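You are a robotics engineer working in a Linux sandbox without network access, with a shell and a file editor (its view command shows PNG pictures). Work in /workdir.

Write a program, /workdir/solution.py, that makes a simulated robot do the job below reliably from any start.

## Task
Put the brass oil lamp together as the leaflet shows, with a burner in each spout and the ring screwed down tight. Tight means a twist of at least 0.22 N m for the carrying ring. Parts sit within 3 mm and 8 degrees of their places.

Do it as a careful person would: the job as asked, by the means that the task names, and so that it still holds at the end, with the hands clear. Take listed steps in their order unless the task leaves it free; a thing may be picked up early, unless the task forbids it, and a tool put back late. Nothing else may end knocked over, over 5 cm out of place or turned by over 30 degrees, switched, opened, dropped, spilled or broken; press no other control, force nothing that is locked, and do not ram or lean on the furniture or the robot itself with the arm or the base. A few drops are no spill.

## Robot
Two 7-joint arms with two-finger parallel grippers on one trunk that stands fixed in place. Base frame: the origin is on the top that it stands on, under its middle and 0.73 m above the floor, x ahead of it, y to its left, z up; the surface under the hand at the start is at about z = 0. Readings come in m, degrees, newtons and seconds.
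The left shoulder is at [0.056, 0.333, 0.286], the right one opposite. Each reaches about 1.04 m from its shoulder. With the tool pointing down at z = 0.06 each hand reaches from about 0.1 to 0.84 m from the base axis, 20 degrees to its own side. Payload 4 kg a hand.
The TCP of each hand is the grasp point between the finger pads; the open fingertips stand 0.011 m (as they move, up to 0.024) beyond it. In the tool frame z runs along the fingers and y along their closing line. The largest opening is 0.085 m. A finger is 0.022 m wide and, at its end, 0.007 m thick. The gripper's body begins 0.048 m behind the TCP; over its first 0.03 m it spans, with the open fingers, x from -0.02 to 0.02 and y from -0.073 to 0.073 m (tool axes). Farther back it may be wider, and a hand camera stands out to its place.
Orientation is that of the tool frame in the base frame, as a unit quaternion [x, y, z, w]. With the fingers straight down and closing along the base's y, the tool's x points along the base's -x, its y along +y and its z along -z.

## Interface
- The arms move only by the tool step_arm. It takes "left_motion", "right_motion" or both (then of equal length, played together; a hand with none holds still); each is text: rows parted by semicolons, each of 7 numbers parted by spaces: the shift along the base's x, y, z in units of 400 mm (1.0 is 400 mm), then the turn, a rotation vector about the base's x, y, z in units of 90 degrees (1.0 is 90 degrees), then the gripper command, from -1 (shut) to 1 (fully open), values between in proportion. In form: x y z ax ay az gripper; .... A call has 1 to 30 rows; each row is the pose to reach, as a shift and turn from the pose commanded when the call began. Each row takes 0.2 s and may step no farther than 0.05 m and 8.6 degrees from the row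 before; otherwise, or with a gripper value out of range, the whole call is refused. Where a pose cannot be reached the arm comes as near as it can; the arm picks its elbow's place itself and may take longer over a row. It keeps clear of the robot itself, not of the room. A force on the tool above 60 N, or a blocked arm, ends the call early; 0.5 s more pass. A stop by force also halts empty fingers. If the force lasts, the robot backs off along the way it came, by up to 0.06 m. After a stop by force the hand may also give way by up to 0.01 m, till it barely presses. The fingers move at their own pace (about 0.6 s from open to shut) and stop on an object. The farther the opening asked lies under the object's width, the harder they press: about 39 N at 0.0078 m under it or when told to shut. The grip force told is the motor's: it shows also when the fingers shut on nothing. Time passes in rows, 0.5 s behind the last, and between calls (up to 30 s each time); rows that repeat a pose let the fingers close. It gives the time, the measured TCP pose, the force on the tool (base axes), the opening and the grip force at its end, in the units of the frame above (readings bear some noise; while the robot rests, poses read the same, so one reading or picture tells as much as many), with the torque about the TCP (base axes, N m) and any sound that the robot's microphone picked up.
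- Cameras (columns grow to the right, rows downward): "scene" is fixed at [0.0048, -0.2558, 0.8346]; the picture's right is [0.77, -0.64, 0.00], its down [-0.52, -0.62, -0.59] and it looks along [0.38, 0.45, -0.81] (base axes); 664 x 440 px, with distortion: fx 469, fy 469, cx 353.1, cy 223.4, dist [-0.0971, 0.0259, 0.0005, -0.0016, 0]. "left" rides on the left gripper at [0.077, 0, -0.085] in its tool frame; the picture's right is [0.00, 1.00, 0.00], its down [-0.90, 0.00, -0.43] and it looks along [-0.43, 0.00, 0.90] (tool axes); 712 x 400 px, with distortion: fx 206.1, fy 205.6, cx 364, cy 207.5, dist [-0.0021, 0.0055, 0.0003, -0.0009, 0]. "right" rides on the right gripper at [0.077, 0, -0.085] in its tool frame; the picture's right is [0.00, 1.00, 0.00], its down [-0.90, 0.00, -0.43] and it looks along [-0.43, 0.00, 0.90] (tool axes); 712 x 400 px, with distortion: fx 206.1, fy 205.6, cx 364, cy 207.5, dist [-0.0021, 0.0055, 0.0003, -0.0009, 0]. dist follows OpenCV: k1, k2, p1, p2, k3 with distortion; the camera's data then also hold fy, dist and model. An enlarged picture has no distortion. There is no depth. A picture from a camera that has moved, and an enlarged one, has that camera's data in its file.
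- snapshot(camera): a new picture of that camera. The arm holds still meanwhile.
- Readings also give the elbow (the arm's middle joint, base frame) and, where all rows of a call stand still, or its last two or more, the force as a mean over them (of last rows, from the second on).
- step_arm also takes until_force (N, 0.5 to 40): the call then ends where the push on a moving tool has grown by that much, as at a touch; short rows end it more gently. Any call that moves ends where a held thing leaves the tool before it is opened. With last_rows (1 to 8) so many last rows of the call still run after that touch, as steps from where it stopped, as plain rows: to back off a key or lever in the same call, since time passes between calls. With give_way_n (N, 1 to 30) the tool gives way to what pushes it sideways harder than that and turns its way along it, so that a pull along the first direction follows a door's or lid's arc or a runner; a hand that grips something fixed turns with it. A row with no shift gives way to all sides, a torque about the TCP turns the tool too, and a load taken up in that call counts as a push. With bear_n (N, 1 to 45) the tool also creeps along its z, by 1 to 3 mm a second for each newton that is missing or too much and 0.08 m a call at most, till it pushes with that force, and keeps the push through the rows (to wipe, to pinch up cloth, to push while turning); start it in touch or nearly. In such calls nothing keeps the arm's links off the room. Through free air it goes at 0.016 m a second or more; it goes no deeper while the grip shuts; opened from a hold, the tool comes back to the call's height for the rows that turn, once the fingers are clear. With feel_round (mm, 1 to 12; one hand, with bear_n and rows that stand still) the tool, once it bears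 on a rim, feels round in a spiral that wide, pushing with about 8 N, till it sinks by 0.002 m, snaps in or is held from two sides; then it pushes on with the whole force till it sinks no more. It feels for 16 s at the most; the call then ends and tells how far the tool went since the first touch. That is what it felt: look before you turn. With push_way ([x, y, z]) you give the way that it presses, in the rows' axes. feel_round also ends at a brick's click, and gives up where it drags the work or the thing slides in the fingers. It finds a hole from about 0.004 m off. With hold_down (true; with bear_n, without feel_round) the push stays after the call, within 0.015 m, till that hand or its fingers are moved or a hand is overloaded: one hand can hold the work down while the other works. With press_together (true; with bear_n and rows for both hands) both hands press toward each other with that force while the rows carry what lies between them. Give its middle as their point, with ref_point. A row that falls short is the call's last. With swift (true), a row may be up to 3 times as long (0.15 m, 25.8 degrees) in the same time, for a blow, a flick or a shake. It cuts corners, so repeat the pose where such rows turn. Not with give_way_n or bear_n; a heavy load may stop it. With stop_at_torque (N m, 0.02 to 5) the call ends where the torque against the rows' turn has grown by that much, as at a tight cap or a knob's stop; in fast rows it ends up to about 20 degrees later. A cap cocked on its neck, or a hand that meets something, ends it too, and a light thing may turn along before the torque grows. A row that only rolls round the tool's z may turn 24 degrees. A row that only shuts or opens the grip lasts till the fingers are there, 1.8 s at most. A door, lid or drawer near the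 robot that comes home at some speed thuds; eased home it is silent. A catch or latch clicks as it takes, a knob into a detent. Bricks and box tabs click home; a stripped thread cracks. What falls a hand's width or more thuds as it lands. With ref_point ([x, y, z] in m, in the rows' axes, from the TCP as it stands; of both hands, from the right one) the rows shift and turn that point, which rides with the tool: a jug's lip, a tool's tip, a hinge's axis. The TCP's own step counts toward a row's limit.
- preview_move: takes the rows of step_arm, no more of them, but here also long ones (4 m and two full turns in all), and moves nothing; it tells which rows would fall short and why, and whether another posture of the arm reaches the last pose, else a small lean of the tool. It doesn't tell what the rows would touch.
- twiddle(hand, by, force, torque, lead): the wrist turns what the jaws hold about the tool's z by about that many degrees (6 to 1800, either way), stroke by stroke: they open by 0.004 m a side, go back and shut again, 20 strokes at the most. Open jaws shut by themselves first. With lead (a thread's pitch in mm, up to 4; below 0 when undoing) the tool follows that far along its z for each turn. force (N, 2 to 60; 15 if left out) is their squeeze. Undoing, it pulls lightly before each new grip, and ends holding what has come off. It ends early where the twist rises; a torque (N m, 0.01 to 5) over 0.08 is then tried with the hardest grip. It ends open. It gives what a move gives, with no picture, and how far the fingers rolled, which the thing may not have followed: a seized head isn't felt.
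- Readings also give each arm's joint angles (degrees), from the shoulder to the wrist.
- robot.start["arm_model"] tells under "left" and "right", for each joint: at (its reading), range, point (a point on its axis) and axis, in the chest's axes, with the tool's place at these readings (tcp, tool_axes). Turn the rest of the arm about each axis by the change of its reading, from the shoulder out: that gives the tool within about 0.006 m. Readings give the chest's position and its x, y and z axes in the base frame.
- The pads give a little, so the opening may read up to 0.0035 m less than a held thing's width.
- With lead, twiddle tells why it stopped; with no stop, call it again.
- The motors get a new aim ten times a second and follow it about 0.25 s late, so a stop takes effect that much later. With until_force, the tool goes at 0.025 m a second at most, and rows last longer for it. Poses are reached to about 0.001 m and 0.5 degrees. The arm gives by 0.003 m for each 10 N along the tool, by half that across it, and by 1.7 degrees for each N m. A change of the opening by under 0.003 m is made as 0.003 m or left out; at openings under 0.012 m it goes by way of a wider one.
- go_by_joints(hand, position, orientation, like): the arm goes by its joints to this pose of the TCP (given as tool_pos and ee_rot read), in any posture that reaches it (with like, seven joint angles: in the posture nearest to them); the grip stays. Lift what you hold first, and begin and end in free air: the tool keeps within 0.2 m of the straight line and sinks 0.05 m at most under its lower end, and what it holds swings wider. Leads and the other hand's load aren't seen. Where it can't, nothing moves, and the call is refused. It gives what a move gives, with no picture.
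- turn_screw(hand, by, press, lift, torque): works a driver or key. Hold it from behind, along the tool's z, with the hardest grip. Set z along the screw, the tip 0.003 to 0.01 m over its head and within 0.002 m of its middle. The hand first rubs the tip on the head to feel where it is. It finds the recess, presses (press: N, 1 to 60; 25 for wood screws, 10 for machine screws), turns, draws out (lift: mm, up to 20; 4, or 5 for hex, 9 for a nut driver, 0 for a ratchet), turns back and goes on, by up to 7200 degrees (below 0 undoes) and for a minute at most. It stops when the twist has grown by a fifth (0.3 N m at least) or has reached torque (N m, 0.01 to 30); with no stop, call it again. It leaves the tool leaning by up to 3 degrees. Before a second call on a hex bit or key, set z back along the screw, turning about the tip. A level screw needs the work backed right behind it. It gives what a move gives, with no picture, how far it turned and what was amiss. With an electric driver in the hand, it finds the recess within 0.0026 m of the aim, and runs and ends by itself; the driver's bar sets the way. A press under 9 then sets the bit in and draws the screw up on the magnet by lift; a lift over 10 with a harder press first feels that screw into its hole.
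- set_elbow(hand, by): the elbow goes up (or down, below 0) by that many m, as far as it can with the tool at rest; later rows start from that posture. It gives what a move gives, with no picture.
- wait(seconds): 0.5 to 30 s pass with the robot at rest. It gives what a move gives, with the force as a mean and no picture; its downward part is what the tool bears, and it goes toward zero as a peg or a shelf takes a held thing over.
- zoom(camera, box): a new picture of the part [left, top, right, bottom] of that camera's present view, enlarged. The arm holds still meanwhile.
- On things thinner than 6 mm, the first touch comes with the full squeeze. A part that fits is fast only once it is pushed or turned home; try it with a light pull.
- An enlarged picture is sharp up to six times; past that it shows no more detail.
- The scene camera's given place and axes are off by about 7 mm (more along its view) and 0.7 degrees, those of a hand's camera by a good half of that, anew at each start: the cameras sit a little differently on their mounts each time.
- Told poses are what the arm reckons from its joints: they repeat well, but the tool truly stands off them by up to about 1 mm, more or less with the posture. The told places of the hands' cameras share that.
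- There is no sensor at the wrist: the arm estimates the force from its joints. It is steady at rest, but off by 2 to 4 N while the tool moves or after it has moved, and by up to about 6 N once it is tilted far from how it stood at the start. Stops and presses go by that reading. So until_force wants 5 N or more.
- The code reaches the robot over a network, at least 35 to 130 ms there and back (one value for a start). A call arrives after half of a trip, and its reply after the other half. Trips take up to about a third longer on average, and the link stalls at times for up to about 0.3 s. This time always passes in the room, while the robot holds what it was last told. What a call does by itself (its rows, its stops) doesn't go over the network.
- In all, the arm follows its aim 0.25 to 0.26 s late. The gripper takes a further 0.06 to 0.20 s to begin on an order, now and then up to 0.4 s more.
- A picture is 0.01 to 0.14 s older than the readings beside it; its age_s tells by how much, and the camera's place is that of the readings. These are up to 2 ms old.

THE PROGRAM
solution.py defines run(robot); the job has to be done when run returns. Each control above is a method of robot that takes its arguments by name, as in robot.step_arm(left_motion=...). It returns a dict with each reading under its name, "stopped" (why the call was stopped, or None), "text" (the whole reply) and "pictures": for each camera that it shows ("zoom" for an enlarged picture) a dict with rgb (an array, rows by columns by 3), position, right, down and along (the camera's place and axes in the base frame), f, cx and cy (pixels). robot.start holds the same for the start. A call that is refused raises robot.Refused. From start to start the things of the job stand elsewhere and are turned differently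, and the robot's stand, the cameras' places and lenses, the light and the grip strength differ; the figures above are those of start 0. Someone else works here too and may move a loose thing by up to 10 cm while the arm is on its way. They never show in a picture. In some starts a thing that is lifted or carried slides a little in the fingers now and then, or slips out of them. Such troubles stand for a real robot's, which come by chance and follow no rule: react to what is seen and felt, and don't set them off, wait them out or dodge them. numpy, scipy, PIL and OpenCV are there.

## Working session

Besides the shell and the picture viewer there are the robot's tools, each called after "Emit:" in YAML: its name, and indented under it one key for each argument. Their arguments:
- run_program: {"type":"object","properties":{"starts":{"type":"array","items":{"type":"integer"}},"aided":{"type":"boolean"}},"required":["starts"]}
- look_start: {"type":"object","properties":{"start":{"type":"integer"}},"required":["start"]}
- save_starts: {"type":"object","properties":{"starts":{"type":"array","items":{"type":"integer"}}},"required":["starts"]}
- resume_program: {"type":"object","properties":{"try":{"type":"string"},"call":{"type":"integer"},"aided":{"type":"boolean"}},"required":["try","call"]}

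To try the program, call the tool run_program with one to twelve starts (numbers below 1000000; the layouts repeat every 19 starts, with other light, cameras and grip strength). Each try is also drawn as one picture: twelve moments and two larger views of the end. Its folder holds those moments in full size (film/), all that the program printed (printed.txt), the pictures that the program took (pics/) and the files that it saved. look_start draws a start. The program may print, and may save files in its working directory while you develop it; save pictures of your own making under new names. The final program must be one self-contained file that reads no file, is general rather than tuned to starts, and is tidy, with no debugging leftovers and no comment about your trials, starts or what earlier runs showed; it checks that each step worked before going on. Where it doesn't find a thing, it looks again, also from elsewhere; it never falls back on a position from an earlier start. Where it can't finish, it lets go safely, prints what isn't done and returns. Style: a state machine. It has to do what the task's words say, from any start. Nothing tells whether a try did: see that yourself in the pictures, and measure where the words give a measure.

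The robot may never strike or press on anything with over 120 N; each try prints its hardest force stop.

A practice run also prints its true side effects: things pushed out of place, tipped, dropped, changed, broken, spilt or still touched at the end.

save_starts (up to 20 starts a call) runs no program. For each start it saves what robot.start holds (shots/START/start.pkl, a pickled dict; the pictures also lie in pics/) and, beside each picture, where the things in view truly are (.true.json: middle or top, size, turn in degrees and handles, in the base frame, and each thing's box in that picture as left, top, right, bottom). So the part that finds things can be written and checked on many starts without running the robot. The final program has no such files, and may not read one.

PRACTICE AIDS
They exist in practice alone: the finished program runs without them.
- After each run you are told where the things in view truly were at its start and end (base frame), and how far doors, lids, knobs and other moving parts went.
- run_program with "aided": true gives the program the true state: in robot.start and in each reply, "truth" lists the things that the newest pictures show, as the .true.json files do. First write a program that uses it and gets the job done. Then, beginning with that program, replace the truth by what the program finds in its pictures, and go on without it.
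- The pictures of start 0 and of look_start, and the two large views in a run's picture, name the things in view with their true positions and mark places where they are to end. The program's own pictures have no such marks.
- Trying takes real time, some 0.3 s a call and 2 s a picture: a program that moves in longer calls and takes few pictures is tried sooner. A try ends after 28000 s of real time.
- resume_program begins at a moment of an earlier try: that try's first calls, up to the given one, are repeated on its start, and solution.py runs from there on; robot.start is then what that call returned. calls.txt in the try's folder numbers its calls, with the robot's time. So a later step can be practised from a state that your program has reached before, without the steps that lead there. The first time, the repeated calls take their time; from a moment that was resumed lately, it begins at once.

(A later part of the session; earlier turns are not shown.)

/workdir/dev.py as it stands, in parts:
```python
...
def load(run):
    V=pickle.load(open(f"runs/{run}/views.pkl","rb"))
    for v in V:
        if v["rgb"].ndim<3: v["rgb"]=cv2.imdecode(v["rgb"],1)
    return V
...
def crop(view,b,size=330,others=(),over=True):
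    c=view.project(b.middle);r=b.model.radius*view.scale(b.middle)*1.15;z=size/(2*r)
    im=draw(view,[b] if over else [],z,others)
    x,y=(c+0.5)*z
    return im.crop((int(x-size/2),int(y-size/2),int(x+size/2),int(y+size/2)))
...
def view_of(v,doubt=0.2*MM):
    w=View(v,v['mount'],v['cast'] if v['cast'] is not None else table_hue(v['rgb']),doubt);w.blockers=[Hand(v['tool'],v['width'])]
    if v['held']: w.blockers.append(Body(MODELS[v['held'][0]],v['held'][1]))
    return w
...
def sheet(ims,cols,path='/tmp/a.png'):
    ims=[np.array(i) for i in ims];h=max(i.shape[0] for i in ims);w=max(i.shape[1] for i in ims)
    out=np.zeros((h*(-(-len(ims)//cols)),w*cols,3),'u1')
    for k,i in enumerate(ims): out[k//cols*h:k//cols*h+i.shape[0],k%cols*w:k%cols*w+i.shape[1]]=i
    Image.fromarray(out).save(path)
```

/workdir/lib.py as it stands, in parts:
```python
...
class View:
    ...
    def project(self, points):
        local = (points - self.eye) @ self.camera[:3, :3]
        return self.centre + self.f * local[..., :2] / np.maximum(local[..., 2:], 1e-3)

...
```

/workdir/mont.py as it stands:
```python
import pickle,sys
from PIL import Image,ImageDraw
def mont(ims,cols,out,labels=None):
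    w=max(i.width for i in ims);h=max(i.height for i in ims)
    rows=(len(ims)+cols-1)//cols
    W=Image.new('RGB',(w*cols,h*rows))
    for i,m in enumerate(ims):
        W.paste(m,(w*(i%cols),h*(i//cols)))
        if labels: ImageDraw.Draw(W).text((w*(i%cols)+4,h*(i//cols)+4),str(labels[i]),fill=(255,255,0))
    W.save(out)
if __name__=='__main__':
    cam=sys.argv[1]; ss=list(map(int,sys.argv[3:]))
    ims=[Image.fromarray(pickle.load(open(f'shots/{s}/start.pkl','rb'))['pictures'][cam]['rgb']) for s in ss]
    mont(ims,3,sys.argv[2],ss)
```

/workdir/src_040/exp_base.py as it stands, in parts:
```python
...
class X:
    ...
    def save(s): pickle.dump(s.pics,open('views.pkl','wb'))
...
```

```bash
cd /workdir && cat dev.py && ls runs/043_start67/pics | tail -150 | head -70 | tr '\n' ' '; sed -n 478,492p runs/043_start67/calls.txt | cut -c1-120
```

```text
from lib import *
import pickle
from PIL import Image
from mont import mont
np.set_printoptions(precision=2,suppress=True,linewidth=170)
def load(run):
    V=pickle.load(open(f"runs/{run}/views.pkl","rb"))
    for v in V:
        if v["rgb"].ndim<3: v["rgb"]=cv2.imdecode(v["rgb"],1)
    return V
def draw(view,bodies,z=1,others=()):
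    im=cv2.resize(view.rgb.astype('u1'),None,fx=z,fy=z,interpolation=cv2.INTER_CUBIC)
    for b in bodies:
        e=visible_edges(view,b,[o for o in [*bodies,*others] if o is not b])
        for p,o in zip(e[1],e[3]): cv2.circle(im,tuple(np.round(((p+0.5)*z-0.5)*16).astype(int)),12,(255,0,0) if o else (0,80,255),-1,cv2.LINE_AA,4)
    return Image.fromarray(im)
NAMES={'lamp foot':'foot','lamp font':'font','wick burner':'burner','font dome':'dome','shade holder':'shade','carrying ring':'ring'}
def truth_of(v,key,near=None):
    c=[t for t in v['truth'] if NAMES.get(t['name'])==key]
    if near is not None: c.sort(key=lambda t:np.linalg.norm(np.array(t['centre'])-near))
    return c[0]
def guess(model,t,views,reach=4*MM,verbose=False):
    """pose from truth (centre,tilt) by trying tilt directions"""
    best=None
    for az in (range(0,360,20) if t['tilt']>3 else [0]):
      for spin in ([0] if model.folds==0 else range(0,360//model.folds,30) if t['tilt']>3 else [t['yaw']]):
        T=turn('z',az)@turn('y',t['tilt'])@turn('z',spin);T[:3,3]=np.array(t['centre'])-T[:3,:3]@model.middle
        b=Body(model,T);pts=carry(T,model.sparse);s=0
        for v in views:
            p=v.project(pts);ok=v.shows(p);p=p[ok].astype(int);s+=cv2.GaussianBlur(v.masks['brass'],(0,0),5)[p[:,1],p[:,0]].sum()
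        best=(best or [])+[(s,b)]
    best.sort(key=lambda x:-x[0])
    r=[fit_pose(views,b,reach) for s,b in best[:4]]
    return max(r,key=lambda x:x[1])

def views_of(V,mounts=None,casts=None,doubt=0.2*MM):
    casts=casts or {}
    return [View(v,(mounts or {}).get(v['hand'],np.eye(4)),casts.get(v['hand'],(-0.12,0.12)),doubt) for v in V]
def calibrated(V,M):
    mounts={};casts={}
    for h in HANDS:
        P=[v for v in V if v['hand']==h and v['name']=='pano'];C=[v for v in V if v['hand']==h and v['name']=='cal']
        if not C: continue
        casts[h]=table_hue((P or C)[0]['rgb']);t=truth_of(C[0],'foot')['centre']
        mounts[h]=fit_mount(views_of(C,None,casts),Body(M['foot'],pose((*t[:2],0))))[0]
    return mounts,casts

import lib
def sets(runs,key):
    """(views, body, others) for each closely viewed thing of this kind"""
    out=[]
    for run in runs:
        V=load(run)
        for tag in sorted({v['name'] for v in V if v['name'].endswith(M[key].name) and v['name'][0].isdigit()}):
            P=[v for v in V if v['name']==tag]
            vs=[]
            for v in P:
                w=View(v,v['mount'],v['cast'],0.4*MM);w.blockers=[Hand(v['tool'],v['width'])];vs.append(w)
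            models={m.name:m for m in [*M.values(),BURNER_BOARD,PEGGED_BOARD,LEAFLET]}
            bodies=[Body(models[n],T) for n,T in V[-1]['bodies'] if n in models]
            aim=vs[-1].eye+unit(vs[-1].rays(vs[-1].size/2))*0.2
            b=min((b for b in bodies if b.model is M[key]),key=lambda b:sum(np.linalg.norm(w.project(b.middle)-w.size/2) for w in vs))
            out.append([vs,b,[o for o in bodies if o is not b],run,truth_of(V[0],key,b.middle) if any(NAMES.get(t['name'])==key for t in V[0]['truth']) else None])
    return out
def crop(view,b,size=330,others=(),over=True):
    c=view.project(b.middle);r=b.model.radius*view.scale(b.middle)*1.15;z=size/(2*r)
    im=draw(view,[b] if over else [],z,others)
    x,y=(c+0.5)*z
    return im.crop((int(x-size/2),int(y-size/2),int(x+size/2),int(y+size/2)))
RUNS=['017_start0','017_start3','017_start4','017_start16']
def mark(run,call,state):
    blob,t,r=pickle.load(open(f'runs/{run}/marks.pkl','rb'))[call,state]
    j=restore(blob);j.cell.readings=r;j.views=[];return j
def view_of(v,doubt=0.2*MM):
    w=View(v,v['mount'],v['cast'] if v['cast'] is not None else table_hue(v['rgb']),doubt);w.blockers=[Hand(v['tool'],v['width'])]
    if v['held']: w.blockers.append(Body(MODELS[v['held'][0]],v['held'][1]))
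    return w
def bodies_of(v): return [Body(MODELS[n],T) for n,T in v['bodies'] if n in MODELS]
def sheet(ims,cols,path='/tmp/a.png'):
    ims=[np.array(i) for i in ims];h=max(i.shape[0] for i in ims);w=max(i.shape[1] for i in ims)
    out=np.zeros((h*(-(-len(ims)//cols)),w*cols,3),'u1')
    for k,i in enumerate(ims): out[k//cols*h:k//cols*h+i.shape[0],k%cols*w:k%cols*w+i.shape[1]]=i
    Image.fromarray(out).save(path)
862_zoom.json 862_zoom.png 863_zoom.json 863_zoom.png 864_zoom.json 864_zoom.png 866_zoom.json 866_zoom.png 867_zoom.json 867_zoom.png 868_zoom.json 868_zoom.png 869_zoom.json 869_zoom.png 871_zoom.json 871_zoom.png 873_zoom.json 873_zoom.png 876_zoom.json 876_zoom.png 878_zoom.json 878_zoom.png 881_zoom.json 881_zoom.png 883_zoom.json 883_zoom.png 885_zoom.json 885_zoom.png 887_zoom.json 887_zoom.png 893_zoom.json 893_zoom.png 894_zoom.json 894_zoom.png 895_zoom.json 895_zoom.png 896_zoom.json 896_zoom.png 898_zoom.json 898_zoom.png 899_zoom.json 899_zoom.png 900_zoom.json 900_zoom.png 901_zoom.json 901_zoom.png 905_zoom.json 905_zoom.png 906_zoom.json 906_zoom.png 907_zoom.json 907_zoom.png 908_zoom.json 908_zoom.png 910_zoom.json 910_zoom.png 911_zoom.json 911_zoom.png 912_zoom.json 912_zoom.png 913_zoom.json 913_zoom.png 915_zoom.json 915_zoom.png 917_zoom.json 917_zoom.png 920_zoom.json 920_zoom.png 922_zoom.json 922_zoom.png 478 936.8 s step_arm
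479 940.4 s step_arm
480 942.2 s step_arm
481 943.0 s step_arm
482 944.4 s step_arm
483 945.9 s step_arm
484 953.7 s step_arm
485 955.7 s step_arm
486 961.7 s step_arm
487 962.5 s step_arm
488 963.9 s step_arm
489 965.7 s step_arm
490 973.6 s step_arm
491 975.4 s step_arm
492 981.5 s step_arm
```

```bash
cd /workdir && python -c "
from PIL import Image
ims=[Image.open('runs/043_start67/film/'+n) for n in ('06_758s.png','07_993s.png','08_1252s.png')]
print(ims[0].size)
W,H=ims[0].size
box=(int(W*0.42),int(H*0.33),int(W*0.72),int(H*0.72))
cs=[im.crop(box).resize(((box[2]-box[0])*3,(box[3]-box[1])*3),Image.LANCZOS) for im in ims]
out=Image.new('RGB',(sum(c.width for c in cs),cs[0].height))
x=0
for c in cs: out.paste(c,(x,0)); x+=c.width
out.save('/tmp/a.png')
"
```

```text
(640, 400)
```

View /tmp/a.png

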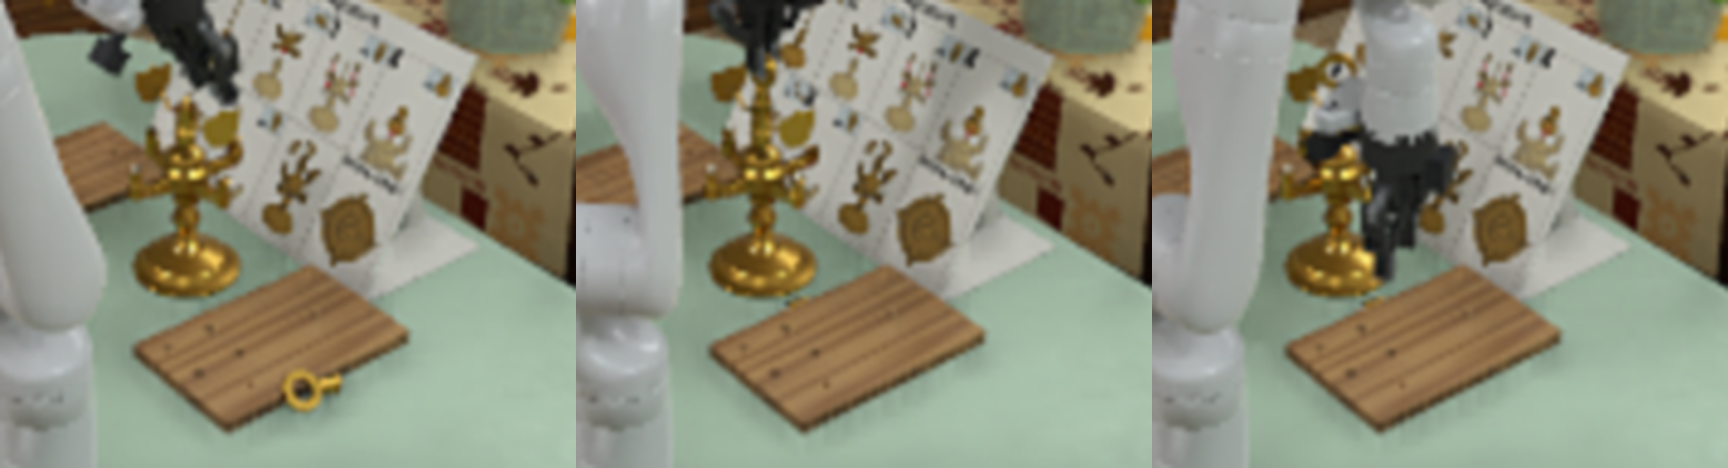

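```bash
cd /workdir && export PYTHONPATH=$PYTHONPATH:/workdir && python -c "
from dev import *
V=load('043_start67')
for i,v in enumerate(V):
    if v['name'] in('AIM','CHECK','INSERT'): print(i,v['name'],v['hand'],v.get('time'),v['held'] and v['held'][0], list(v.keys()) if i<20 else '')
" | tail -14; grep -n "thud\|sound\|heard" runs/043_start67/log.txt runs/043_start67/printed.txt | head; cat src/m9_dev.py
```

```text
126 INSERT right 742.7 shade holder 
135 AIM right 821.1 ring 
141 AIM right 867.5 ring 
147 AIM right 910.0 ring 
148 AIM right 914.8 ring 
149 AIM right 918.4 ring 
150 AIM right 921.1 ring 
151 AIM right 921.1 ring 
152 CHECK right 1128.4 None 
153 CHECK right 1130.9 None 
154 CHECK right 1133.2 None 
155 CHECK right 1134.9 None 
156 CHECK right 1143.3 None 
157 CHECK right 1144.9 None 


import pickle, sys, time, traceback, glob, io, os
np.set_printoptions(precision=2, suppress=True, linewidth=200)
STOP = False
PICS, TAG, CELL, T0, CALLS, MARKS = [], [""], [], time.time(), [0], {}
def log(*a): print("%6.1f %4d %3d" % (CELL[0].readings["time_s"] if CELL else 0, time.time() - T0, CALLS[0]), *a, flush=True)
from contextlib import contextmanager
@contextmanager
def logged(kind):
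    try: yield
    except kind as e: log("   refused:", e)
def fmt(T):
    s = step_of(T); return "%s mm %s deg" % (s[:3] * 1e3, np.degrees(s[3:]))
def record(arm, picture):
    jpg = cv2.imencode(".jpg", picture["rgb"], [cv2.IMWRITE_JPEG_QUALITY, 96, cv2.IMWRITE_JPEG_SAMPLING_FACTOR, cv2.IMWRITE_JPEG_SAMPLING_FACTOR_444])[1]
    PICS.append(dict(picture, rgb=jpg, hand=arm.hand, tool=arm.tool, width=float(arm.reading("width")), truth=arm.cell.readings.get("truth"),
                     name=TAG[0], mount=arm.mount, cast=arm.cast, time=arm.cell.readings["time_s"], held=arm.held and (arm.held.model.name, arm.load.pose),
                     bodies=[(b.model.name, b.pose.copy()) for b in arm.cell.obstacles()]))
MODELS = {m.name: m for m in [*M.values(), BURNER_BOARD, PEGGED_BOARD, LEAFLET]}
class Saver(pickle.Pickler):
    def persistent_id(self, o):
        if isinstance(o, Model): return o.name
        if isinstance(o, View): return "view"
        if CELL and o is CELL[0].robot: return "robot"
        if CELL and o is CELL[0].readings: return "readings"
        if isinstance(o, type) and o.__name__ in ("Job", "Cell", "Arm", "Body", "Plan", "Seat", "Hold"): return "class " + o.__name__
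class Loader(pickle.Unpickler):
    robot = None
    def persistent_load(self, k):
        if k.startswith("class "): return globals()[k[6:]]
        return {"view": None, "robot": self.robot, "readings": dict(self.robot.start) if self.robot else {}}.get(k, MODELS.get(k))
def checkpoint(job, state):
    f = io.BytesIO(); Saver(f).dump(job)
    r = job.cell.readings
    MARKS[CALLS[0], state.name] = (f.getvalue(), r["time_s"], {k: v for k, v in r.items() if k not in ("pictures", "truth", "text")})
def restore(blob, robot=None):
    l = Loader(io.BytesIO(blob)); l.robot = robot; return l.load()
class Counted:
    def __init__(self, robot): self._r = robot; self.start = robot.start; self.Refused = robot.Refused
    def __getattr__(self, k):
        def call(**a):
            CALLS[0] += 1; return getattr(self._r, k)(**a)
        return call
def developed(work):
    def run(robot):
        sys.stdout = open("log.txt", "w", buffering=1)
        robot = Counted(robot); job, state = Job(robot), State.CLEAR
        try:
            if robot.start["time_s"] > 0:
                name, CALLS[0], state = open("/workdir/resume.txt").read().split(); CALLS[0] = int(CALLS[0])
                blob, t, r = pickle.load(open(f"/workdir/runs/{name}/marks.pkl", "rb"))[CALLS[0], state]
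                job, state = restore(blob, robot), State[state]; job.views = []
                for k, v in Job(robot).__dict__.items(): job.__dict__.setdefault(k, v)
                for a in job.cell.arms.values():
                    for k, v in Arm(job.cell, a.hand).__dict__.items(): a.__dict__.setdefault(k, v)
                if job.move: job.move.__dict__.setdefault("origin", job.part.pose)
                job.cell.readings = {**r, **robot.start}; print("resumed", name, t, robot.start["time_s"])
            CELL.append(job.cell); work(job, state)
            print("end t=%d mounted=%d tight=%s troubles=%s" % (job.cell.readings["time_s"], len(job.cell.mounted), job.tight, job.troubles), file=sys.__stdout__)
        except Exception: traceback.print_exc(file=sys.stdout); print("CRASH", traceback.format_exc()[-300:], file=sys.__stdout__)
        finally:
            pickle.dump(PICS, open("views.pkl", "wb")); pickle.dump(MARKS, open("marks.pkl", "wb"))
    return run
```

```bash
cd /workdir && cat src/m4_arms.py
```

```text
# ---------------------------------------------------------------- the robot's reach and shape

UPPER_ARM, FOREARM, WRIST = 0.4208, 0.3143, 0.3095
SHOULDERS = {"left": np.array([0.06, 0.333, 0.286]), "right": np.array([0.06, -0.333, 0.286])}
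JOINT_SIGNS = {"left": np.array([-1, 1, 1, 1, 1, 1, 1]), "right": np.array([1, 1, -1, 1, -1, 1, -1])}
JOINT_LIMITS = np.array([175, 126, 175, 145, 175, 117, 175])
SWIVELS = np.arange(-50, 51, 10) + 0.01
FLANGE = np.diag([-1.0, -1.0, 1.0])
LENS = pose((0.077, 0, -0.085), [[0, -0.9018, -0.4321], [1, 0, 0], [0, -0.4321, 0.9018]])
PICTURE_SIZE, PICTURE_CENTRE, PICTURE_FOCUS = np.array([712, 400]), np.array([364, 207]), 206
WIDEST = 0.085
HIGH = 0.42
SETTLE = 3
LONG_STEP, CARRY_STEP, ROW_TURN = 0.047, 0.028, 8.2
FELL_SHORT = "out of reach"


class Trouble(Exception):
    """A step did not work out; the job has to look again and try anew."""


class NoRoute(Trouble):
    """There is no free way to a pose."""


class Dropped(Trouble):
    """The hand has lost what it held."""


def pointing(heading, lean=0.0, roll=0.0):
    """Tool that points down, leaning towards the heading; with no roll its camera trails behind."""
    return turn("z", heading) @ turn("y", 180 - lean) @ turn("z", roll)


def linkage(hand, joints):
    """For each row of joint angles: the tool's pose, the joints' places, and how the tool moves with each joint."""
    angles = (np.radians(joints) * JOINT_SIGNS[hand]).T[..., None]
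    x, y, z = np.broadcast_to(np.eye(3)[:, None], (3, len(joints), 3))
    place, hinges, places = np.broadcast_to(SHOULDERS[hand], x.shape), [], []
    for k, (cos, sin) in enumerate(zip(np.cos(angles), np.sin(angles))):
        hinges.append((y if k % 2 else z) * JOINT_SIGNS[hand][k])
        places.append(place)
        if k % 2:
            z, x = cos * z + sin * x, cos * x - sin * z
            place = place + (UPPER_ARM, FOREARM, WRIST)[k // 2] * z
        else:
            x, y = cos * x + sin * y, cos * y - sin * x
    tools, hinges, places = np.tile(np.eye(4), (len(joints), 1, 1)), np.stack(hinges, 1), np.stack(places, 1)
    tools[:, :3] = np.stack([-x, -y, z, place], -1)
    return tools, places, np.concatenate([np.cross(hinges, place[:, None] - places), hinges], -1)


def track(hand, joints, paths):
    """Joint angles along each path, which the arm follows by the least motion of its joints; nan where it falls short."""
    joints, trail = np.broadcast_to(joints, (len(paths), 7)), []
    for aims in np.swapaxes(paths, 0, 1):
        for _ in range(2):
            tools, _, slopes = linkage(hand, joints)
            miss = np.c_[(aims - tools)[:, :3, 3], np.cross(tools[:, :3, :3], aims[:, :3, :3], axis=1).sum(2) / 2]
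            step = slopes @ np.linalg.solve(np.swapaxes(slopes, 1, 2) @ slopes + 1e-4 * np.eye(6), miss[..., None])
            joints = np.clip(joints + np.degrees(step[..., 0]), -JOINT_LIMITS, JOINT_LIMITS)
        trail.append(np.where(np.abs(miss).max(1, keepdims=True) < 0.02, joints, np.nan))
    return np.stack(trail, 1)


def spare_travel(joints):
    return np.minimum((JOINT_LIMITS - np.abs(joints)).min(-1), joints[..., 3] - 12)


def awkwardness(joints):
    """Cost of a posture: the elbow off to one side, the shoulder twisted, a joint near its end, the wrist straight."""
    aside, spare = np.sin(np.radians(joints[..., 1:3])).prod(-1), spare_travel(joints)
    strain = ((aside / 0.55) ** 2 + 3 * ramp(np.abs(joints[..., [0, 2]]).max(-1), 75, 150)
              + 4 * ramp(spare, 25, 5) ** 2 + ramp(np.abs(joints[..., 5]), 25, 0))
    return np.where(spare > 4, strain, np.inf)


def ball_joint(axes, flip):
    return (np.arctan2(axes[..., 1, 2] * flip, axes[..., 0, 2] * flip), np.arccos(np.clip(axes[..., 2, 2], -1, 1)) * flip,
            np.arctan2(axes[..., 2, 1] * flip, -axes[..., 2, 0] * flip))


def postures(hand, tools):
    """Joint angles for each tool pose, over elbow swivels and both wrist flips, and how awkward each is."""
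    span = (tools[:, :3, 3] - WRIST * tools[:, :3, 2] - SHOULDERS[hand])[:, None]
    length = np.linalg.norm(span, axis=-1, keepdims=True)
    way = span / length
    raised = unit(UP - way[..., 2:] * way)
    ahead = np.clip((UPPER_ARM ** 2 - FOREARM ** 2 + length ** 2) / (2 * length), 0, UPPER_ARM - 1e-6)
    swivel = np.radians(SWIVELS)[:, None]
    elbow = ahead * way + np.sqrt(UPPER_ARM ** 2 - ahead ** 2) * (np.cos(swivel) * raised + np.sin(swivel) * np.cross(way, raised))
    hinge = unit(np.cross(elbow, span))
    upper, lower = (np.stack([np.cross(hinge, z), hinge, z], -1) for z in (unit(elbow), unit(span - elbow)))
    shoulder = ball_joint(upper, np.where(upper[..., 2, 0] <= 0, 1, -1))
    bend = np.arccos(np.clip((upper[..., 2] * lower[..., 2]).sum(-1), -1, 1))
    wrist = np.swapaxes(lower, -1, -2) @ tools[:, None, :3, :3] @ FLANGE
    joints = np.concatenate([np.stack([*shoulder, bend, *ball_joint(wrist, flip)], -1) for flip in (1, -1)], 1)
    joints = np.degrees(joints) * JOINT_SIGNS[hand]
    return joints, awkwardness(joints) + np.tile(SWIVELS / 100, 2) ** 2


def strain_along(hand, tools):
    """Awkwardness of holding one kind of posture through the poses along the last axis of tools."""
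    joints, strain = postures(hand, tools.reshape(-1, 4, 4))
    joints, strain = joints.reshape(*tools.shape[:-2], -1, 7), strain.reshape(*tools.shape[:-2], -1)
    wraps = (np.abs(np.diff(joints[..., 4:], axis=-3)) > 120).any(-1).any(-2)
    return np.where(wraps, np.inf, strain.max(-2))


def filled(x, y, z, radius):
    """Balls (middle and radius) that fill a box."""
    lines = [np.linspace(low + radius, high - radius, int(np.ceil((high - low) / radius / 1.8 - 0.12)))
             if high - low > 2 * radius else [(low + high) / 2] for low, high in (x, y, z)]
    return np.stack(np.meshgrid(*lines, radius), -1).reshape(-1, 4)


def strung(start, end, half, radius):
    """Balls that fill a link of the gripper between two points (y, z), half wide along x."""
    count = int(np.linalg.norm(np.subtract(end, start)) / radius / 1.2) + 2
    return np.concatenate([filled((-half, half), (y, y), (z, z), radius) for y, z in np.linspace(start, end, count)])


def fingertip(width):
    """How far the fingers reach beyond the TCP at this opening."""
    return np.sqrt(0.057 ** 2 - (width / 2 - 0.0052) ** 2) - 0.0321


@cache
def gripper_balls(width):
    half, tip = width / 2 / MM, fingertip(width) / MM
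    pivot, knuckle = np.array([half + 8, tip - 44]), np.array([57 + half / 8, -64 - half * 0.56])
    finger = np.concatenate([
        filled((-11, 11), (half, half + 6.5), (tip - 37, tip), 3.25),
        [(x, half + y, tip - 1, 1) for x in (-10, -5, 0, 5, 10) for y in (1, 5.5)],
        filled((-11, 11), (half + 6.5, half + 13.5), (tip - 39, tip - 7), 3.5),
        strung((13, -76), pivot, 20, 7), strung(pivot, pivot + (17, -5), 14, 7), strung(pivot + (17, -5), knuckle, 14, 8)])
    body = [filled((-20, 20), (-24, 24), (-80, -48), 8), filled((-30, 30), (-50, 50), (-104, -74), 13),
            filled((-56, -30), (-17, 17), (-122, -82), 12), filled((68, 98), (-15, 15), (-116, -84), 12),
            filled((30, 80), (-13, 13), (-134, -102), 13), filled((25, 80), (-47, 47), (-180, -136), 17),
            filled((0, 0), (0, 0), (-200, -80), 41), filled((0, 0), (0, 0), (-365, -130), 52)]
    return np.concatenate([finger, finger * (1, -1, 1, 1), *body]) * MM


def balls_of(body):
    """The body's surface as balls of no size, in the frame that its pose is given in."""
    return np.insert(carry(body.pose, body.model.sparse), 3, 0, axis=1)


def clearance(tools, balls, bodies, far=0.03):
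    """For each tool pose, how far the balls stay from the table and the bodies (up to far)."""
    points = balls[:, :3] @ np.swapaxes(tools[:, :3, :3], 1, 2) + tools[:, None, :3, 3]
    radii = np.broadcast_to(balls[:, 3], points.shape[:2])
    gaps = np.minimum(points[..., 2] - radii, far)
    box = np.array([points.min((0, 1)), points.max((0, 1))]) + np.array([[-1], [1]]) * (far + balls[:, 3].max())
    for body in bodies:
        if np.linalg.norm(body.middle - body.middle.clip(*box)) > body.model.radius:
            continue
        near = np.nonzero(np.square(points - body.middle).sum(-1) < np.square(body.model.radius + far + radii))
        if len(near[0]):
            gaps[near] = np.minimum(gaps[near], body.distance(points[near]) - radii[near])
    return gaps.min(1)


def between(start, goal, count):
    """So many poses on the straight way to the goal, without the start."""
    shares = np.linspace(0, 1, count + 1)[1:, None]
    whole = Rotation.from_matrix(goal[:3, :3] @ start[:3, :3].T).as_rotvec()
    tools = np.tile(start, (count, 1, 1))
    tools[:, :3, :3] = Rotation.from_rotvec(shares * whole).as_matrix() @ start[:3, :3]
    tools[:, :3, 3] += shares * (goal - start)[:3, 3]
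    return tools


def line(start, goal, step):
    """The same, at most a step or a row's turn apart."""
    length, angle = apart(start, goal)
    return between(start, goal, int(max(length / step, angle / ROW_TURN)) + 1)


def through(corners, stretch, spacing):
    """The stretches (line or between) from each corner to the next."""
    return np.concatenate([stretch(a, b, spacing) for a, b in zip(corners, corners[1:])])


def paced(tools, step):
    """Picks from closely spaced poses as few as the limits for one row allow."""
    rows, last = [], tools[0]
    for before, tool in zip(tools, tools[1:]):
        length, angle = apart(last, tool)
        if length > step or angle > ROW_TURN:
            rows.append(before)
            last = before
    return rows + [tools[-1]]


def righted(tool, level):
    """The pose raised to that level, leaning less and less."""
    upright = Rotation.from_matrix(least_turn(tool[:3, 2], -UP)).as_rotvec()
    return np.array([pose((*tool[:2, 3], level), Rotation.from_rotvec(share * upright).as_matrix() @ tool[:3, :3])
                     for share in np.linspace(0, 1, 5)])


def lifted(hand, tool, level):
    """The pose raised to that level; it leans less where the arm would strain otherwise."""
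    tools = righted(tool, level)
    strain = strain_along(hand, np.stack(np.broadcast_arrays(tools, tool), 1)).min(1)
    return tools[np.argmin(np.minimum(strain, 30) + np.arange(5) / 2)]


def crossings(hand, first, last, count=100):
    """Ways between two poses, straight or bowed outwards: rolling either way round, or as the wrist's joints turn."""
    leans = [Rotation.from_matrix(least_turn(-UP, end[:3, 2])) for end in (first, last)]
    yaws = [yaw_of(lean.inv().as_matrix() @ end[:3, :3]) for lean, end in zip(leans, (first, last))]
    leaning, roll = np.linspace(leans[0].as_rotvec(), leans[1].as_rotvec(), count), (yaws[1] - yaws[0]) % 360
    midway = np.sin(np.linspace(0, np.pi, count))[:, None]
    turnings = [Rotation.from_rotvec(leaning * (1 - droop * midway)).as_matrix()
                @ (turns("z", yaws[0] + np.linspace(0, by, count)) @ pointing(180))[:, :3, :3]
                for by in (roll, roll - 360) for droop in (0, 0.8)]
    leaving, arriving = postures(hand, np.array([first, last]))[0][:, len(SWIVELS) // 2::len(SWIVELS)]
    turnings += [linkage(hand, np.linspace(a, b, count))[0][:, :3, :3] for a in leaving for b in arriving]
    ways = np.tile(np.eye(4), (2, len(turnings), count, 1, 1))
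    ways[..., :3, :3], ways[..., :3, 3] = turnings, np.linspace(first[:3, 3], last[:3, 3], count)
    ways[1, ..., :3, 3] += midway * (0.1, 0, 0)
    return ways.reshape(-1, count, 4, 4)


@dataclass
class Route:
    """Rows up and across, rows down to the goal, and how awkward the arm's posture is from there on."""
    across: list
    down: list
    strain: float


class Router:
    """Plans one arm's way, with what it holds, past everything that is known."""

    def __init__(self, arm):
        self.hand, self.joints, self.start = arm.hand, arm.reading("joint angles"), arm.tool
        self.balls, self.bodies, self.things = arm.balls(), arm.obstacles(), arm.cell.things()
        self.shunned = arm.cell.round_the_lamp()
        self.step = CARRY_STEP if arm.held else LONG_STEP

    def least_gap(self, end):
        return clearance(end[None], self.balls, self.bodies, 6 * MM)[0] - 1.5 * MM

    def is_free(self, corners):
        """Whether the way through the corners comes no nearer to anything than it begins."""
        return clearance(through(corners, line, 8 * MM), self.balls, self.bodies).min() > self.least_gap(corners[0])

    def way_up(self, end):
        """The nearest pose at, behind or beside the end from which the way up is free; None if there is none."""
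        ways = [-end[:3, 2], *turns("z", range(0, 360, 45))[:, :3, 0]]
        vias = [end] + [shifted(end, way * length) for length in (0.02, 0.045, 0.08) for way in ways]
        return next((via for via in vias if self.is_free([end, via, pose((*via[:2, 3], max(via[2, 3], HIGH)), via[:3, :3])])), None)

    def judge(self, joints, paths, working):
        """For each path: the joints' travel, the strain on the way and over its last poses, and the joint angles."""
        trails = track(self.hand, joints, paths)
        steps = np.abs(np.diff(trails, axis=1)).max(2)
        risks = 6 * ramp(steps.max(1), 10, 30) + 9 * ramp(spare_travel(trails[:, 20:]).min(1), 10, 0)
        strains = np.where(np.isnan(risks), np.inf, risks + awkwardness(trails[:, -working:]).max(1))
        return np.nansum(steps, axis=1) / 150, strains, trails

    def keeps_clear(self, across, trail, least):
        """Whether the tool on its way across, and the forearm all the way, keep their distance."""
        away = np.linalg.norm(across[:, None, :3, 3] - across[[0, -1], :3, 3], axis=2).min(1)
        joints = linkage(self.hand, trail[20::4])[1]
        forearm = np.insert(np.linspace(joints[:, 3], joints[:, 5], 7).reshape(-1, 3), 3, 0.05, axis=1)
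        return (clearance(np.eye(4)[None], forearm, self.things)[0] > 0
                and (clearance(across, self.balls, self.bodies) > np.minimum(least + 0.3 * away, 0.025)).all()
                and clearance(across, self.balls, self.shunned).min() > -0.01)

    def by_rows(self, goal, via, onward):
        """The best route that comes down to the goal by way of via, as low as is safe; None if there is none."""
        out = self.way_up(self.start)
        shut_in, out = out is None, self.start if out is None else out
        lowest = max(out[2, 3], via[2, 3])
        legs = [([self.start] * 3, [goal] * 3)] + [
            ([self.start, out, lifted(self.hand, out, level)], [lifted(self.hand, via, level), via, goal])
            for level in np.arange(lowest, max(lowest, HIGH) + 0.03, 0.04)]
        options = [(up, across, down) for up, down in legs
                   if clearance(np.array([up[-1], down[0]]), self.balls, self.shunned).min() > 0
                   for across in crossings(self.hand, up[-1], down[0])]
        if not options:
            return None
        work = through([goal, goal, *onward], between, 4)
        paths = np.array([np.concatenate([through(up, between, 10), across, through(down, between, 10), work])
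< truncated lines 291-294 >
...elf.least_gap(self.start), self.least_gap(goal))
        for k in np.argsort(costs)[:np.isfinite(costs).sum()]:
            up, across, down = options[k]
            if self.keeps_clear(across[::3], trails[k], least) and (shut_in or self.is_free(up)) and self.is_free(down[::-1]):
                self.expected = trails[k, -len(work)]
                rows = paced(np.concatenate([up[1:2], line(up[1], up[2], 8 * MM), across]), self.step)
                aside = [] if up[1] is self.start else [*line(self.start, out, 0.02), out]
                return Route(aside + rows, self.descent(*down), strains[k])
        return None

    def ascent(self, level):
        """Rows up to that level: round whatever hangs over the hand, and turning or drawing in where the arm has to."""
        via = self.way_up(self.start)
        via = self.start if via is None else via
        inward = unit((SHOULDERS[self.hand] + (0.33, 0, 0) - via[:3, 3]) * (1, 1, 0))
        tops = [pose(top[:3, 3] + inward * drawn) @ turn("z", yaw) @ pose(axes=top[:3, :3])
                for top in righted(via, level)[::2] for yaw in (0, -45, 45, -90, 90) for drawn in (0, 0.08, 0.16)]
        legs = [[self.start, via, shifted(via, UP * share * (level - via[2, 3])), top] for share in (0.01, 0.5) for top in tops]
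        efforts, strains, _ = self.judge(self.joints, np.array([through(leg, between, 12) for leg in legs]), 1)
        costs = 3 * efforts + np.minimum(strains, 1000)
        leg = next((legs[k] for k in np.argsort(costs) if self.is_free(legs[k][1:])), legs[0])
        return [*line(self.start, via, 0.02), *paced([via, *through(leg[1:], line, 8 * MM)], self.step)]

    def descent(self, top, via, goal):
        rows = list(line(top, via, min(self.step, 0.04))) if top[2, 3] > via[2, 3] + 5 * MM else []
        return rows if via is goal else [*rows, via, *line(via, goal, 0.02)]

    def from_above(self, goal, via, onward):
        """A pose high above the goal, the posture there that leads down best, and the strain that this leads to."""
        top, work = lifted(self.hand, via, max(via[2, 3], HIGH)), through([goal, goal, *onward], between, 4)
        (joints,), (strains,) = postures(self.hand, top[None])
        path = np.concatenate([through([top, via, goal], between, 20), work])
        efforts, ends, _ = self.judge(joints, np.broadcast_to(path, (len(joints), *path.shape)), len(work))
        costs = efforts + ends + 0.3 * strains + np.abs(joints - self.joints).max(1) / 300
        return top, joints[costs.argmin()], ends[costs.argmin()]


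class Hand:
    """The gripper and what it holds, as they block the view of the hand's own camera."""

    def __init__(self, tool, width):
        balls = gripper_balls(width)
        balls = balls[balls[:, 2] > -0.07]
        self.middles, self.radii = carry(tool, balls[:, :3]), balls[:, 3] + 1.3 * MM

    def hides(self, points, eye):
        sight, middles = points - eye, self.middles - eye
        length = np.linalg.norm(sight, axis=1, keepdims=True)
        along = sight / length @ middles.T
        return ((np.square(middles).sum(1) - along ** 2 < self.radii ** 2) & (along < length + self.radii)).any(1)


class Arm:
    """One arm with its gripper and camera."""

    def __init__(self, cell, hand):
        self.cell, self.hand = cell, hand
        self.side = 1 if hand == "left" else -1
        self.opening = WIDEST
        self.held, self.held_width = None, 0.0
        self.mount, self.cast, self.calibrated = np.eye(4), None, False
        self.bias = np.zeros(3)
        self.setbacks = []

    def reading(self, name):
        return np.array(self.cell.readings[f"{self.hand}_{name}"])

    @property
    def tool(self):
        return pose(self.reading("tool_pos") + self.bias, Rotation.from_quat(self.reading("ee_rot")).as_matrix())

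    @property
    def width(self):
        return float(self.reading("width"))

    @property
    def load(self):
        """The held part where it is now."""
        return Body(self.held.model, self.tool @ self.held.pose)

    def balls(self):
        own = gripper_balls(self.width)
        return own if self.held is None else np.concatenate([own, balls_of(self.held)])

    def limbs(self):
        tool = self.tool
        joints = [SHOULDERS[self.hand], self.reading("elbow"), carry(tool, -WRIST * UP), tool[:3, 3]]
        return [Body(LIMB, pose(a, least_turn(UP, b - a))) for a, b in zip(joints, joints[1:])]

    def obstacles(self):
        return self.cell.obstacles() + [limb for arm in self.cell.arms.values() if arm is not self for limb in arm.limbs()]

    def reluctance(self, tools):
        """Cost of working at these poses: with the idle arm, far across the table, or where it went wrong before."""
        places = tools[..., :3, 3]
        span = np.linalg.norm((places - SHOULDERS[self.hand])[..., :2], axis=-1)
        costs = 0.75 * (self is not self.cell.active) + 8 * ramp(-self.side * places[..., 1], 0.1, 0.35) + 20 * ramp(span, 0.58, 0.68)
        for tool in self.setbacks:
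            alike = (tools * tool)[..., :3, :3].sum((-1, -2))
            costs = costs + 6 * ramp(alike, 1.5, 2.7) * ramp(np.linalg.norm(places - tool[:3, 3], axis=-1), 0.06, 0.03)
        return costs

    def follow(self, tools, **guards):
        """Plays the poses as rows; tells why they ended early, if they did."""
        grip, tools = 2 * self.opening / WIDEST - 1, through([self.tool, *tools], line, LONG_STEP + MM)
        for first in range(0, len(tools), 30):
            start, part = self.tool, tools[first:first + 30]
            rows = [[*(tool - start)[:3, 3] / 0.4,
                     *Rotation.from_matrix(tool[:3, :3] @ start[:3, :3].T).as_rotvec(degrees=True) / 90, grip]
                    for tool in part]
            text = "; ".join(" ".join(f"{value:.5f}" for value in row) for row in rows)
            stopped = self.cell.call("step_arm", **{f"{self.hand}_motion": text}, **guards)["stopped"]
            if stopped: log("   stopped:", "touch" if "as much as was asked" in stopped else stopped, self.tool[:3, 3] * 1e3, self.reading("contact_force"), self.width)
            if self.held is not None and ("left the tool" in (stopped or "") or self.width < 0.5 * self.held_width - 2 * MM):
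                self.held = None
                raise Dropped(f"a part slipped out of the {self.hand} hand")
            length, angle = apart(self.tool, part[-1])
            if stopped or angle > 3 or (length > 4 * MM and "bear_n" not in guards):
                return stopped or FELL_SHORT
        return None

    def slide(self, goal, step=0.02, **guards):
        return self.follow(line(self.tool, goal, step), **guards)

    def move(self, goal, step=0.02):
        """Goes straight through free air and comes to rest."""
        stopped = self.follow([*line(self.tool, goal, step), *[goal] * SETTLE])
        if stopped:
            raise Trouble(f"the {self.hand} arm did not arrive: {stopped}")

    def home_in(self, goal):
        """Like move, and again while that leaves it off to one side."""
        for _ in range(3):
            self.move(goal, 0.01)
            if np.linalg.norm((self.tool - goal)[:2, 3]) < 0.3 * MM:
                break

    def nudge(self, shift, spin):
        """Shifts the commanded pose, and turns it about the vertical through the held part."""
        axis = pose(self.load.pose[:3, 3])
        self.follow(between(self.tool, shifted(axis @ turn("z", spin) @ inverse(axis) @ self.tool, shift), 2))

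    def back_out(self, distance):
        start = self.tool
        self.follow([start @ pose((0, 0, -distance * share)) for share in (0.05, 0.13, 0.27, 0.47, 0.7, 0.9, 1, 1, 1, 1)])

    @property
    def wrist(self):
        """The last joint's angle about the tool's z."""
        return self.reading("joint angles")[6] * JOINT_SIGNS[self.hand][6]

    def set_opening(self, opening):
        self.opening = float(np.clip(opening, 0, WIDEST))
        self.follow([self.tool] * 2)

    def rise(self, level=HIGH):
        if self.tool[2, 3] < level - 0.01:
            self.follow(Router(self).ascent(level))

    def jump(self, goal, like):
        """Goes by the joints, high above everything, into the given posture."""
        self.rise()
        log("  jump", self.hand, self.reading("joint angles"), like)
        if self.tool[2, 3] > HIGH - 0.05:
            with logged(self.cell.robot.Refused):
                self.cell.call("go_by_joints", hand=self.hand, position=goal[:3, 3].tolist(), like=like.tolist(),
                               orientation=Rotation.from_matrix(goal[:3, :3]).as_quat().tolist())

    def route_to(self, goal, onward, afresh):
        """Plans the way.  Where rows alone lead to a bad posture, or with afresh, the arm takes a better one first."""
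        router = Router(self)
        via = router.way_up(goal)
        if via is None:
            raise NoRoute(f"no free way down for the {self.hand} arm")
        route = None if afresh else router.by_rows(goal, via, onward)
        excess = (route.strain if route else np.inf) - (5 if self.held else 0.8 if len(onward) else 2)
        if excess > 0:
            top, like, strain = router.from_above(goal, via, onward)
            if strain < excess and router.is_free([goal, via, top]):
                self.jump(top, like)
                router = Router(self)
                route = router.by_rows(goal, via, onward)
        if route is None:
            raise NoRoute(f"no free route for the {self.hand} arm")
        self.expected = router.expected
        return route

    def travel(self, goal, onward=()):
        """Goes to the goal, in a posture that suits the poses that come after it, and looks before it goes down."""
        for afresh in (False, True):
            route = self.route_to(goal, onward, afresh)
            stopped = self.follow(route.across + ([] if route.down else [goal] * SETTLE))
            if route.down and not stopped:
                self.cell.check_surroundings(self, goal)
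                stopped = self.follow(route.down + [goal] * SETTLE)
            log("  travel", self.hand, len(route.across), len(route.down), "%.1f" % route.strain, self.reading("joint angles").round(), "miss %.0f" % np.abs(self.expected - self.reading("joint angles")).max(), stopped)
            if stopped != FELL_SHORT:
                break
        if stopped:
            raise Trouble(f"the {self.hand} arm did not arrive: {stopped}")

    def travel_to_any(self, goals, costs):
        """Goes to the cheapest and easiest of these poses that is free."""
        joints, strain = postures(self.hand, goals)
        costs = costs + (strain + np.abs(joints - self.reading("joint angles"))[..., 3:].sum(-1) / 80).min(1)
        balls, obstacles = self.balls(), self.obstacles()
        for k in np.argsort(costs)[:np.isfinite(costs).sum()]:
            if clearance(goals[k][None], balls, obstacles)[0] > 0.02:
                with suppress(NoRoute):
                    return self.travel(goals[k])
        raise NoRoute(f"no free pose for the {self.hand} arm")

    def _zoom(self, box):
        return self.cell.call("zoom", camera=self.hand, box=[int(side) for side in box])["pictures"]["zoom"]

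    def _view(self, picture, doubt):
        record(self, picture)
        self.cast = self.cast or table_hue(picture["rgb"])
        view = View(picture, self.mount, self.cast, doubt)
        view.tool, view.blockers = self.tool, [Hand(self.tool, self.width)] + ([self.load] if self.held else [])
        return view

    def learn_bias(self, views):
        """Finds the constant by which the tool's readings differ from where its camera says it is."""
        slopes = np.concatenate([np.c_[np.eye(3), view.tool[:3, :3]] for view in views])
        misses = np.concatenate([(view.told - view.tool @ LENS)[:3, 3] for view in views])
        self.bias = self.bias + np.linalg.lstsq(slopes, misses, rcond=0.05)[0][:3]

    def share_seen(self, tool, points):
        """How many of the points the camera would see with the tool at that pose."""
        camera = tool @ LENS
        local = carry(inverse(camera), points)
        seen = (np.abs(local[:, :2]) * PICTURE_FOCUS < local[:, 2:] * 0.4 * PICTURE_SIZE).all(1)
        for blocker in (Hand(tool, self.width), Body(self.held.model, tool @ self.held.pose), *self.cell.lamp()):
            if seen.any():
                seen[seen] = ~blocker.hides(points[seen], camera[:3, 3])
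        return seen.mean()

    def look(self, point, radius, doubt=0.2 * MM):
        """Enlarged picture of what lies within the radius of the point."""
        local = carry(inverse(self.tool @ LENS @ self.mount), point)
        depth = max(local[2], 0.02)
        half = np.clip(PICTURE_FOCUS * radius * np.linalg.norm(local) / depth ** 2, 30, 198) * np.array([1.78, 1])
        middle = np.clip(PICTURE_CENTRE + PICTURE_FOCUS * local[:2] / depth, half, PICTURE_SIZE - half)
        return self._view(self._zoom([*middle - half, *middle + half]), doubt)

    def glance(self):
        """The camera's whole picture."""
        return self._view(self._zoom([0, 0, *PICTURE_SIZE]), 2 * MM)

    def panorama(self):
        """What the camera sees ahead of the fingers, enlarged nearly three times."""
        tiles = [self._zoom((left, top, left + 242, top + 136)) for left in (125, 361) for top in (0, 130)]
        whole = dict(tiles[0], rgb=np.zeros((776, 1400, 3), np.uint8))
        for tile in tiles:
            ratio = whole["f"] / tile["f"]
            warp = np.array([[ratio, 0, whole["cx"] - ratio * tile["cx"]], [0, ratio, whole["cy"] - ratio * tile["cy"]]])
            cv2.warpAffine(tile["rgb"], warp, (1400, 776), whole["rgb"], cv2.INTER_LINEAR, cv2.BORDER_TRANSPARENT)
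        return self._view(whole, 1.2 * MM)

    def look_anew(self, body, earlier=()):
        """Close view of the body, from another direction than the earlier views."""
        distance = 0.16 + 1.3 * body.model.radius
        sights = unit(np.array([(side, -0.3, 1) for side in (-0.42, 0, 0.42)]))
        goals = np.array([pose(body.middle) @ pointing(heading, lean, roll) @ pose(-carry(LENS, sight * distance))
                          for heading in range(0, 360, 30) for lean, roll in ((0, 0), (25, 0), (25, 180), (45, 0))
                          for sight in sights])
        eyes, points = (goals @ LENS)[:, :3, 3], carry(body.pose, body.model.sparse)
        hidden = [np.any([other.hides(eyes, point) for other in self.cell.obstacles(body)], axis=0)
                  for point in points[::1 + len(points) // 12]]
        alike = sum(ramp(unit(eyes - body.middle) @ unit(view.eye - body.middle), 0.75, 0.99) for view in earlier)
        costs = 2 * ramp(-goals[:, 2, 2], 0.9, 0.7) + 7 * alike + 15 * np.mean(hidden, axis=0)
        self.travel_to_any(goals, costs + self.cell.rng.random(len(goals)))
        return self.look(body.middle, body.model.radius + 0.012, 0.4 * MM)
```

```bash
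cd /workdir && export PYTHONPATH=$PYTHONPATH:/workdir && python -c "
from dev import *
V=load('043_start67')
ims=[]
for i in (147,148,149,150):
    v=V[i]; w=view_of(v); im=v['rgb'].copy()
    for p in ([.470,-.0835,.15],[.384,-.171,.008]):
        q=w.project(np.array(p)); cv2.circle(im,tuple(int(x) for x in q),22,(255,0,0),1)
    ims.append(im)
sheet(ims,2)
"; sed -n 323,394p runs/043_start67/log.txt | grep -v "grip ring\|refit" | cut -c1-160
```

```text
 770.3  745 400    on lamp? dome 0.81 0.98 [403.95 -81.88 145.92] -0
 770.3  745 400    on lamp? shade holder 0.87 0.82 [405.02 -82.29 185.76] -91
 770.3  749 400    on lamp? ring 0.19 0.14 [403.7  -81.56 209.73] 147
 770.3  749 400 == CHOOSE
 777.8  752 401   travel right 5 0 0.4 [  4.  33.  38. 113. -46.  64. -30.] miss 1 None
 782.8  754 403   travel right 17 0 0.1 [ 20.  30.  18. 108.   3.  66.  27.] miss 1 None
 782.8  755 404 inspect ring [np.float64(0.9)] [ 359.4  -348.35   14.59] 82.1
 782.8  755 404 == PLAN
 782.8  776 404 plan ring False right 11.6 [ 368.3  -470.47    9.94] 82
 782.8  776 404 == PICK
 804.8  787 406   travel right 9 0 0.4 [-34.  30.  -8. 120. -20.  45. 120.] miss 1 None
 810.6  791 411    at grip [ 0.05 -0.38  0.38] mm [-0.11  0.24 -0.05] deg [ 0.6 -1.3  0.9]
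 812.1  792 412    shut 0.0628 31.2 [ 0.6 -0.9  1. ] [-0.05 -0.45  0.57] mm [-0.04  0.16 -0.03] deg
 814.5  796 414    in hand ring 1.00 [-0.19 -0.62 -0.28] mm [-0.21 -0.31  0.16] deg 0.0628
 814.5  796 414 == AIM
 814.5  796 414    seat cost 2.5 [ 368.3  -470.47    9.94]
 821.1  804 415   travel right 25 0 0.5 [ -25.   39.  -28.  124. -115.  -45.    8.] miss 2 None
 821.1  804 416    in hand ring 0.99 [0.33 0.05 0.11] mm [-0.01 -0.01 -0.11] deg 0.0628
 821.1  804 416 == INSERT
 828.0  811 420    stopped: touch [ 397.95 -475.42   29.2 ] [-1.7  0.6  0.6] 0.0628
 828.0  811 420    lower -9.0 -> 0.4 [0.18 0.86] [-1.7  0.6  0.6] [ 0.05 -0.22  0.11]
 828.0  811 420 == RELEASE
 831.9  813 422 == CHOOSE
 834.1  815 423   travel right 4 0 0.5 [ -16.   42.  -36.  110. -122.  -60.   33.] miss 1 None
 837.5  817 425   travel right 9 0 0.5 [ -49.   39.  -37.   99. -151.  -52.   30.] miss 1 None
 837.5  818 426 inspect ring [np.float64(0.71), np.float64(0.89)] [ 396.47 -490.86    8.65] 97.6
 837.5  818 426 == PLAN
 837.5  819 426 plan ring False right 5.3 [ 400.   -490.47    0.  ] 0
 837.5  819 426 == PICK
 843.2  822 428   jump right [ -54.1   29.5  -57.6   58.7 -154.9 -103.1   81.4] [-25.09  13.37  -0.03  70.4    0.01  96.23   0.15]
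 843.2  822 429    refused: it found no way there; nothing moved
 846.8  824 430   travel right 11 0 2.1 [ -56.   63.  -64.   85. -136.  -87.  142.] miss 2 None
 852.6  829 435    at grip [-0.19  0.27  0.27] mm [ 0.26 -0.15  0.09] deg [ 1.9 -1.1  0.7]
 854.0  830 436    shut 0.0439 31.1 [ 1.7 -1.4  0.6] [-0.11  0.32  0.13] mm [ 0.26 -0.15  0.09] deg
 856.4  833 438    in hand ring 0.97 [-0.2  -0.23 -0.16] mm [-0.15  0.18  0.34] deg 0.0439
 856.4  833 438 == AIM
 856.4  833 438    seat cost 2.8 [ 400.   -490.47    0.  ]
 861.0  837 439   jump right [ -72.6   23.   -74.7   73.5 -157.5  -99.4  112.9] [-61.96  14.55 -28.64  73.48 -10.88  99.36 106.98]
 861.0  838 440    refused: it found no way there; nothing moved
 861.0  838 440    seat cost 3.4 [ 400.   -490.47    0.  ]
 861.0  838 440   jump right [ -72.6   23.   -74.7   73.5 -157.5  -99.4  112.9] [-76.19  14.72  -0.03 112.35 116.41 -97.78 -47.63]
 861.0  838 441    refused: it found no way there; nothing moved
 867.5  844 442   travel right 24 0 6.9 [-109.   80.  -45.  118.  -30.   36.  148.] miss 5 None
 867.5  845 443    in hand ring 0.97 [-0.55  0.37 -0.23] mm [0.06 2.03 0.68] deg 0.0439
 867.5  845 443 == INSERT
 874.4  851 447    stopped: touch [ 384.55 -501.12   42.1 ] [-1.5  2.4 -2.3] 0.0439
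 874.4  851 447    lower -9.0 -> 0.8 [0.31 0.62] [-1.5  2.4 -2.3] [-0.02 -0.25 -0.45]
 874.4  851 447 == RELEASE
 878.2  853 449 == CHOOSE
 881.0  855 450   travel right 7 0 0.8 [-86.  33. -32. 121.  -8.  42. 123.] miss 2 None
 883.4  857 452   travel right 4 0 0.4 [-70.  44. -28.  95.  -6.  53. 111.] miss 2 None
 883.4  858 453 inspect ring [np.float64(0.93)] [ 398.63 -489.81   31.62] 0.2
 883.4  858 453 == PLAN
 883.4  858 453 plan ring True right 0.4 [404.05 -81.78 210.12] 0
 883.4  858 453 == PICK
 890.4  862 455   travel right 16 0 0.0 [-14.  23.  15. 116.  -8.  41. -20.] miss 0 None
```

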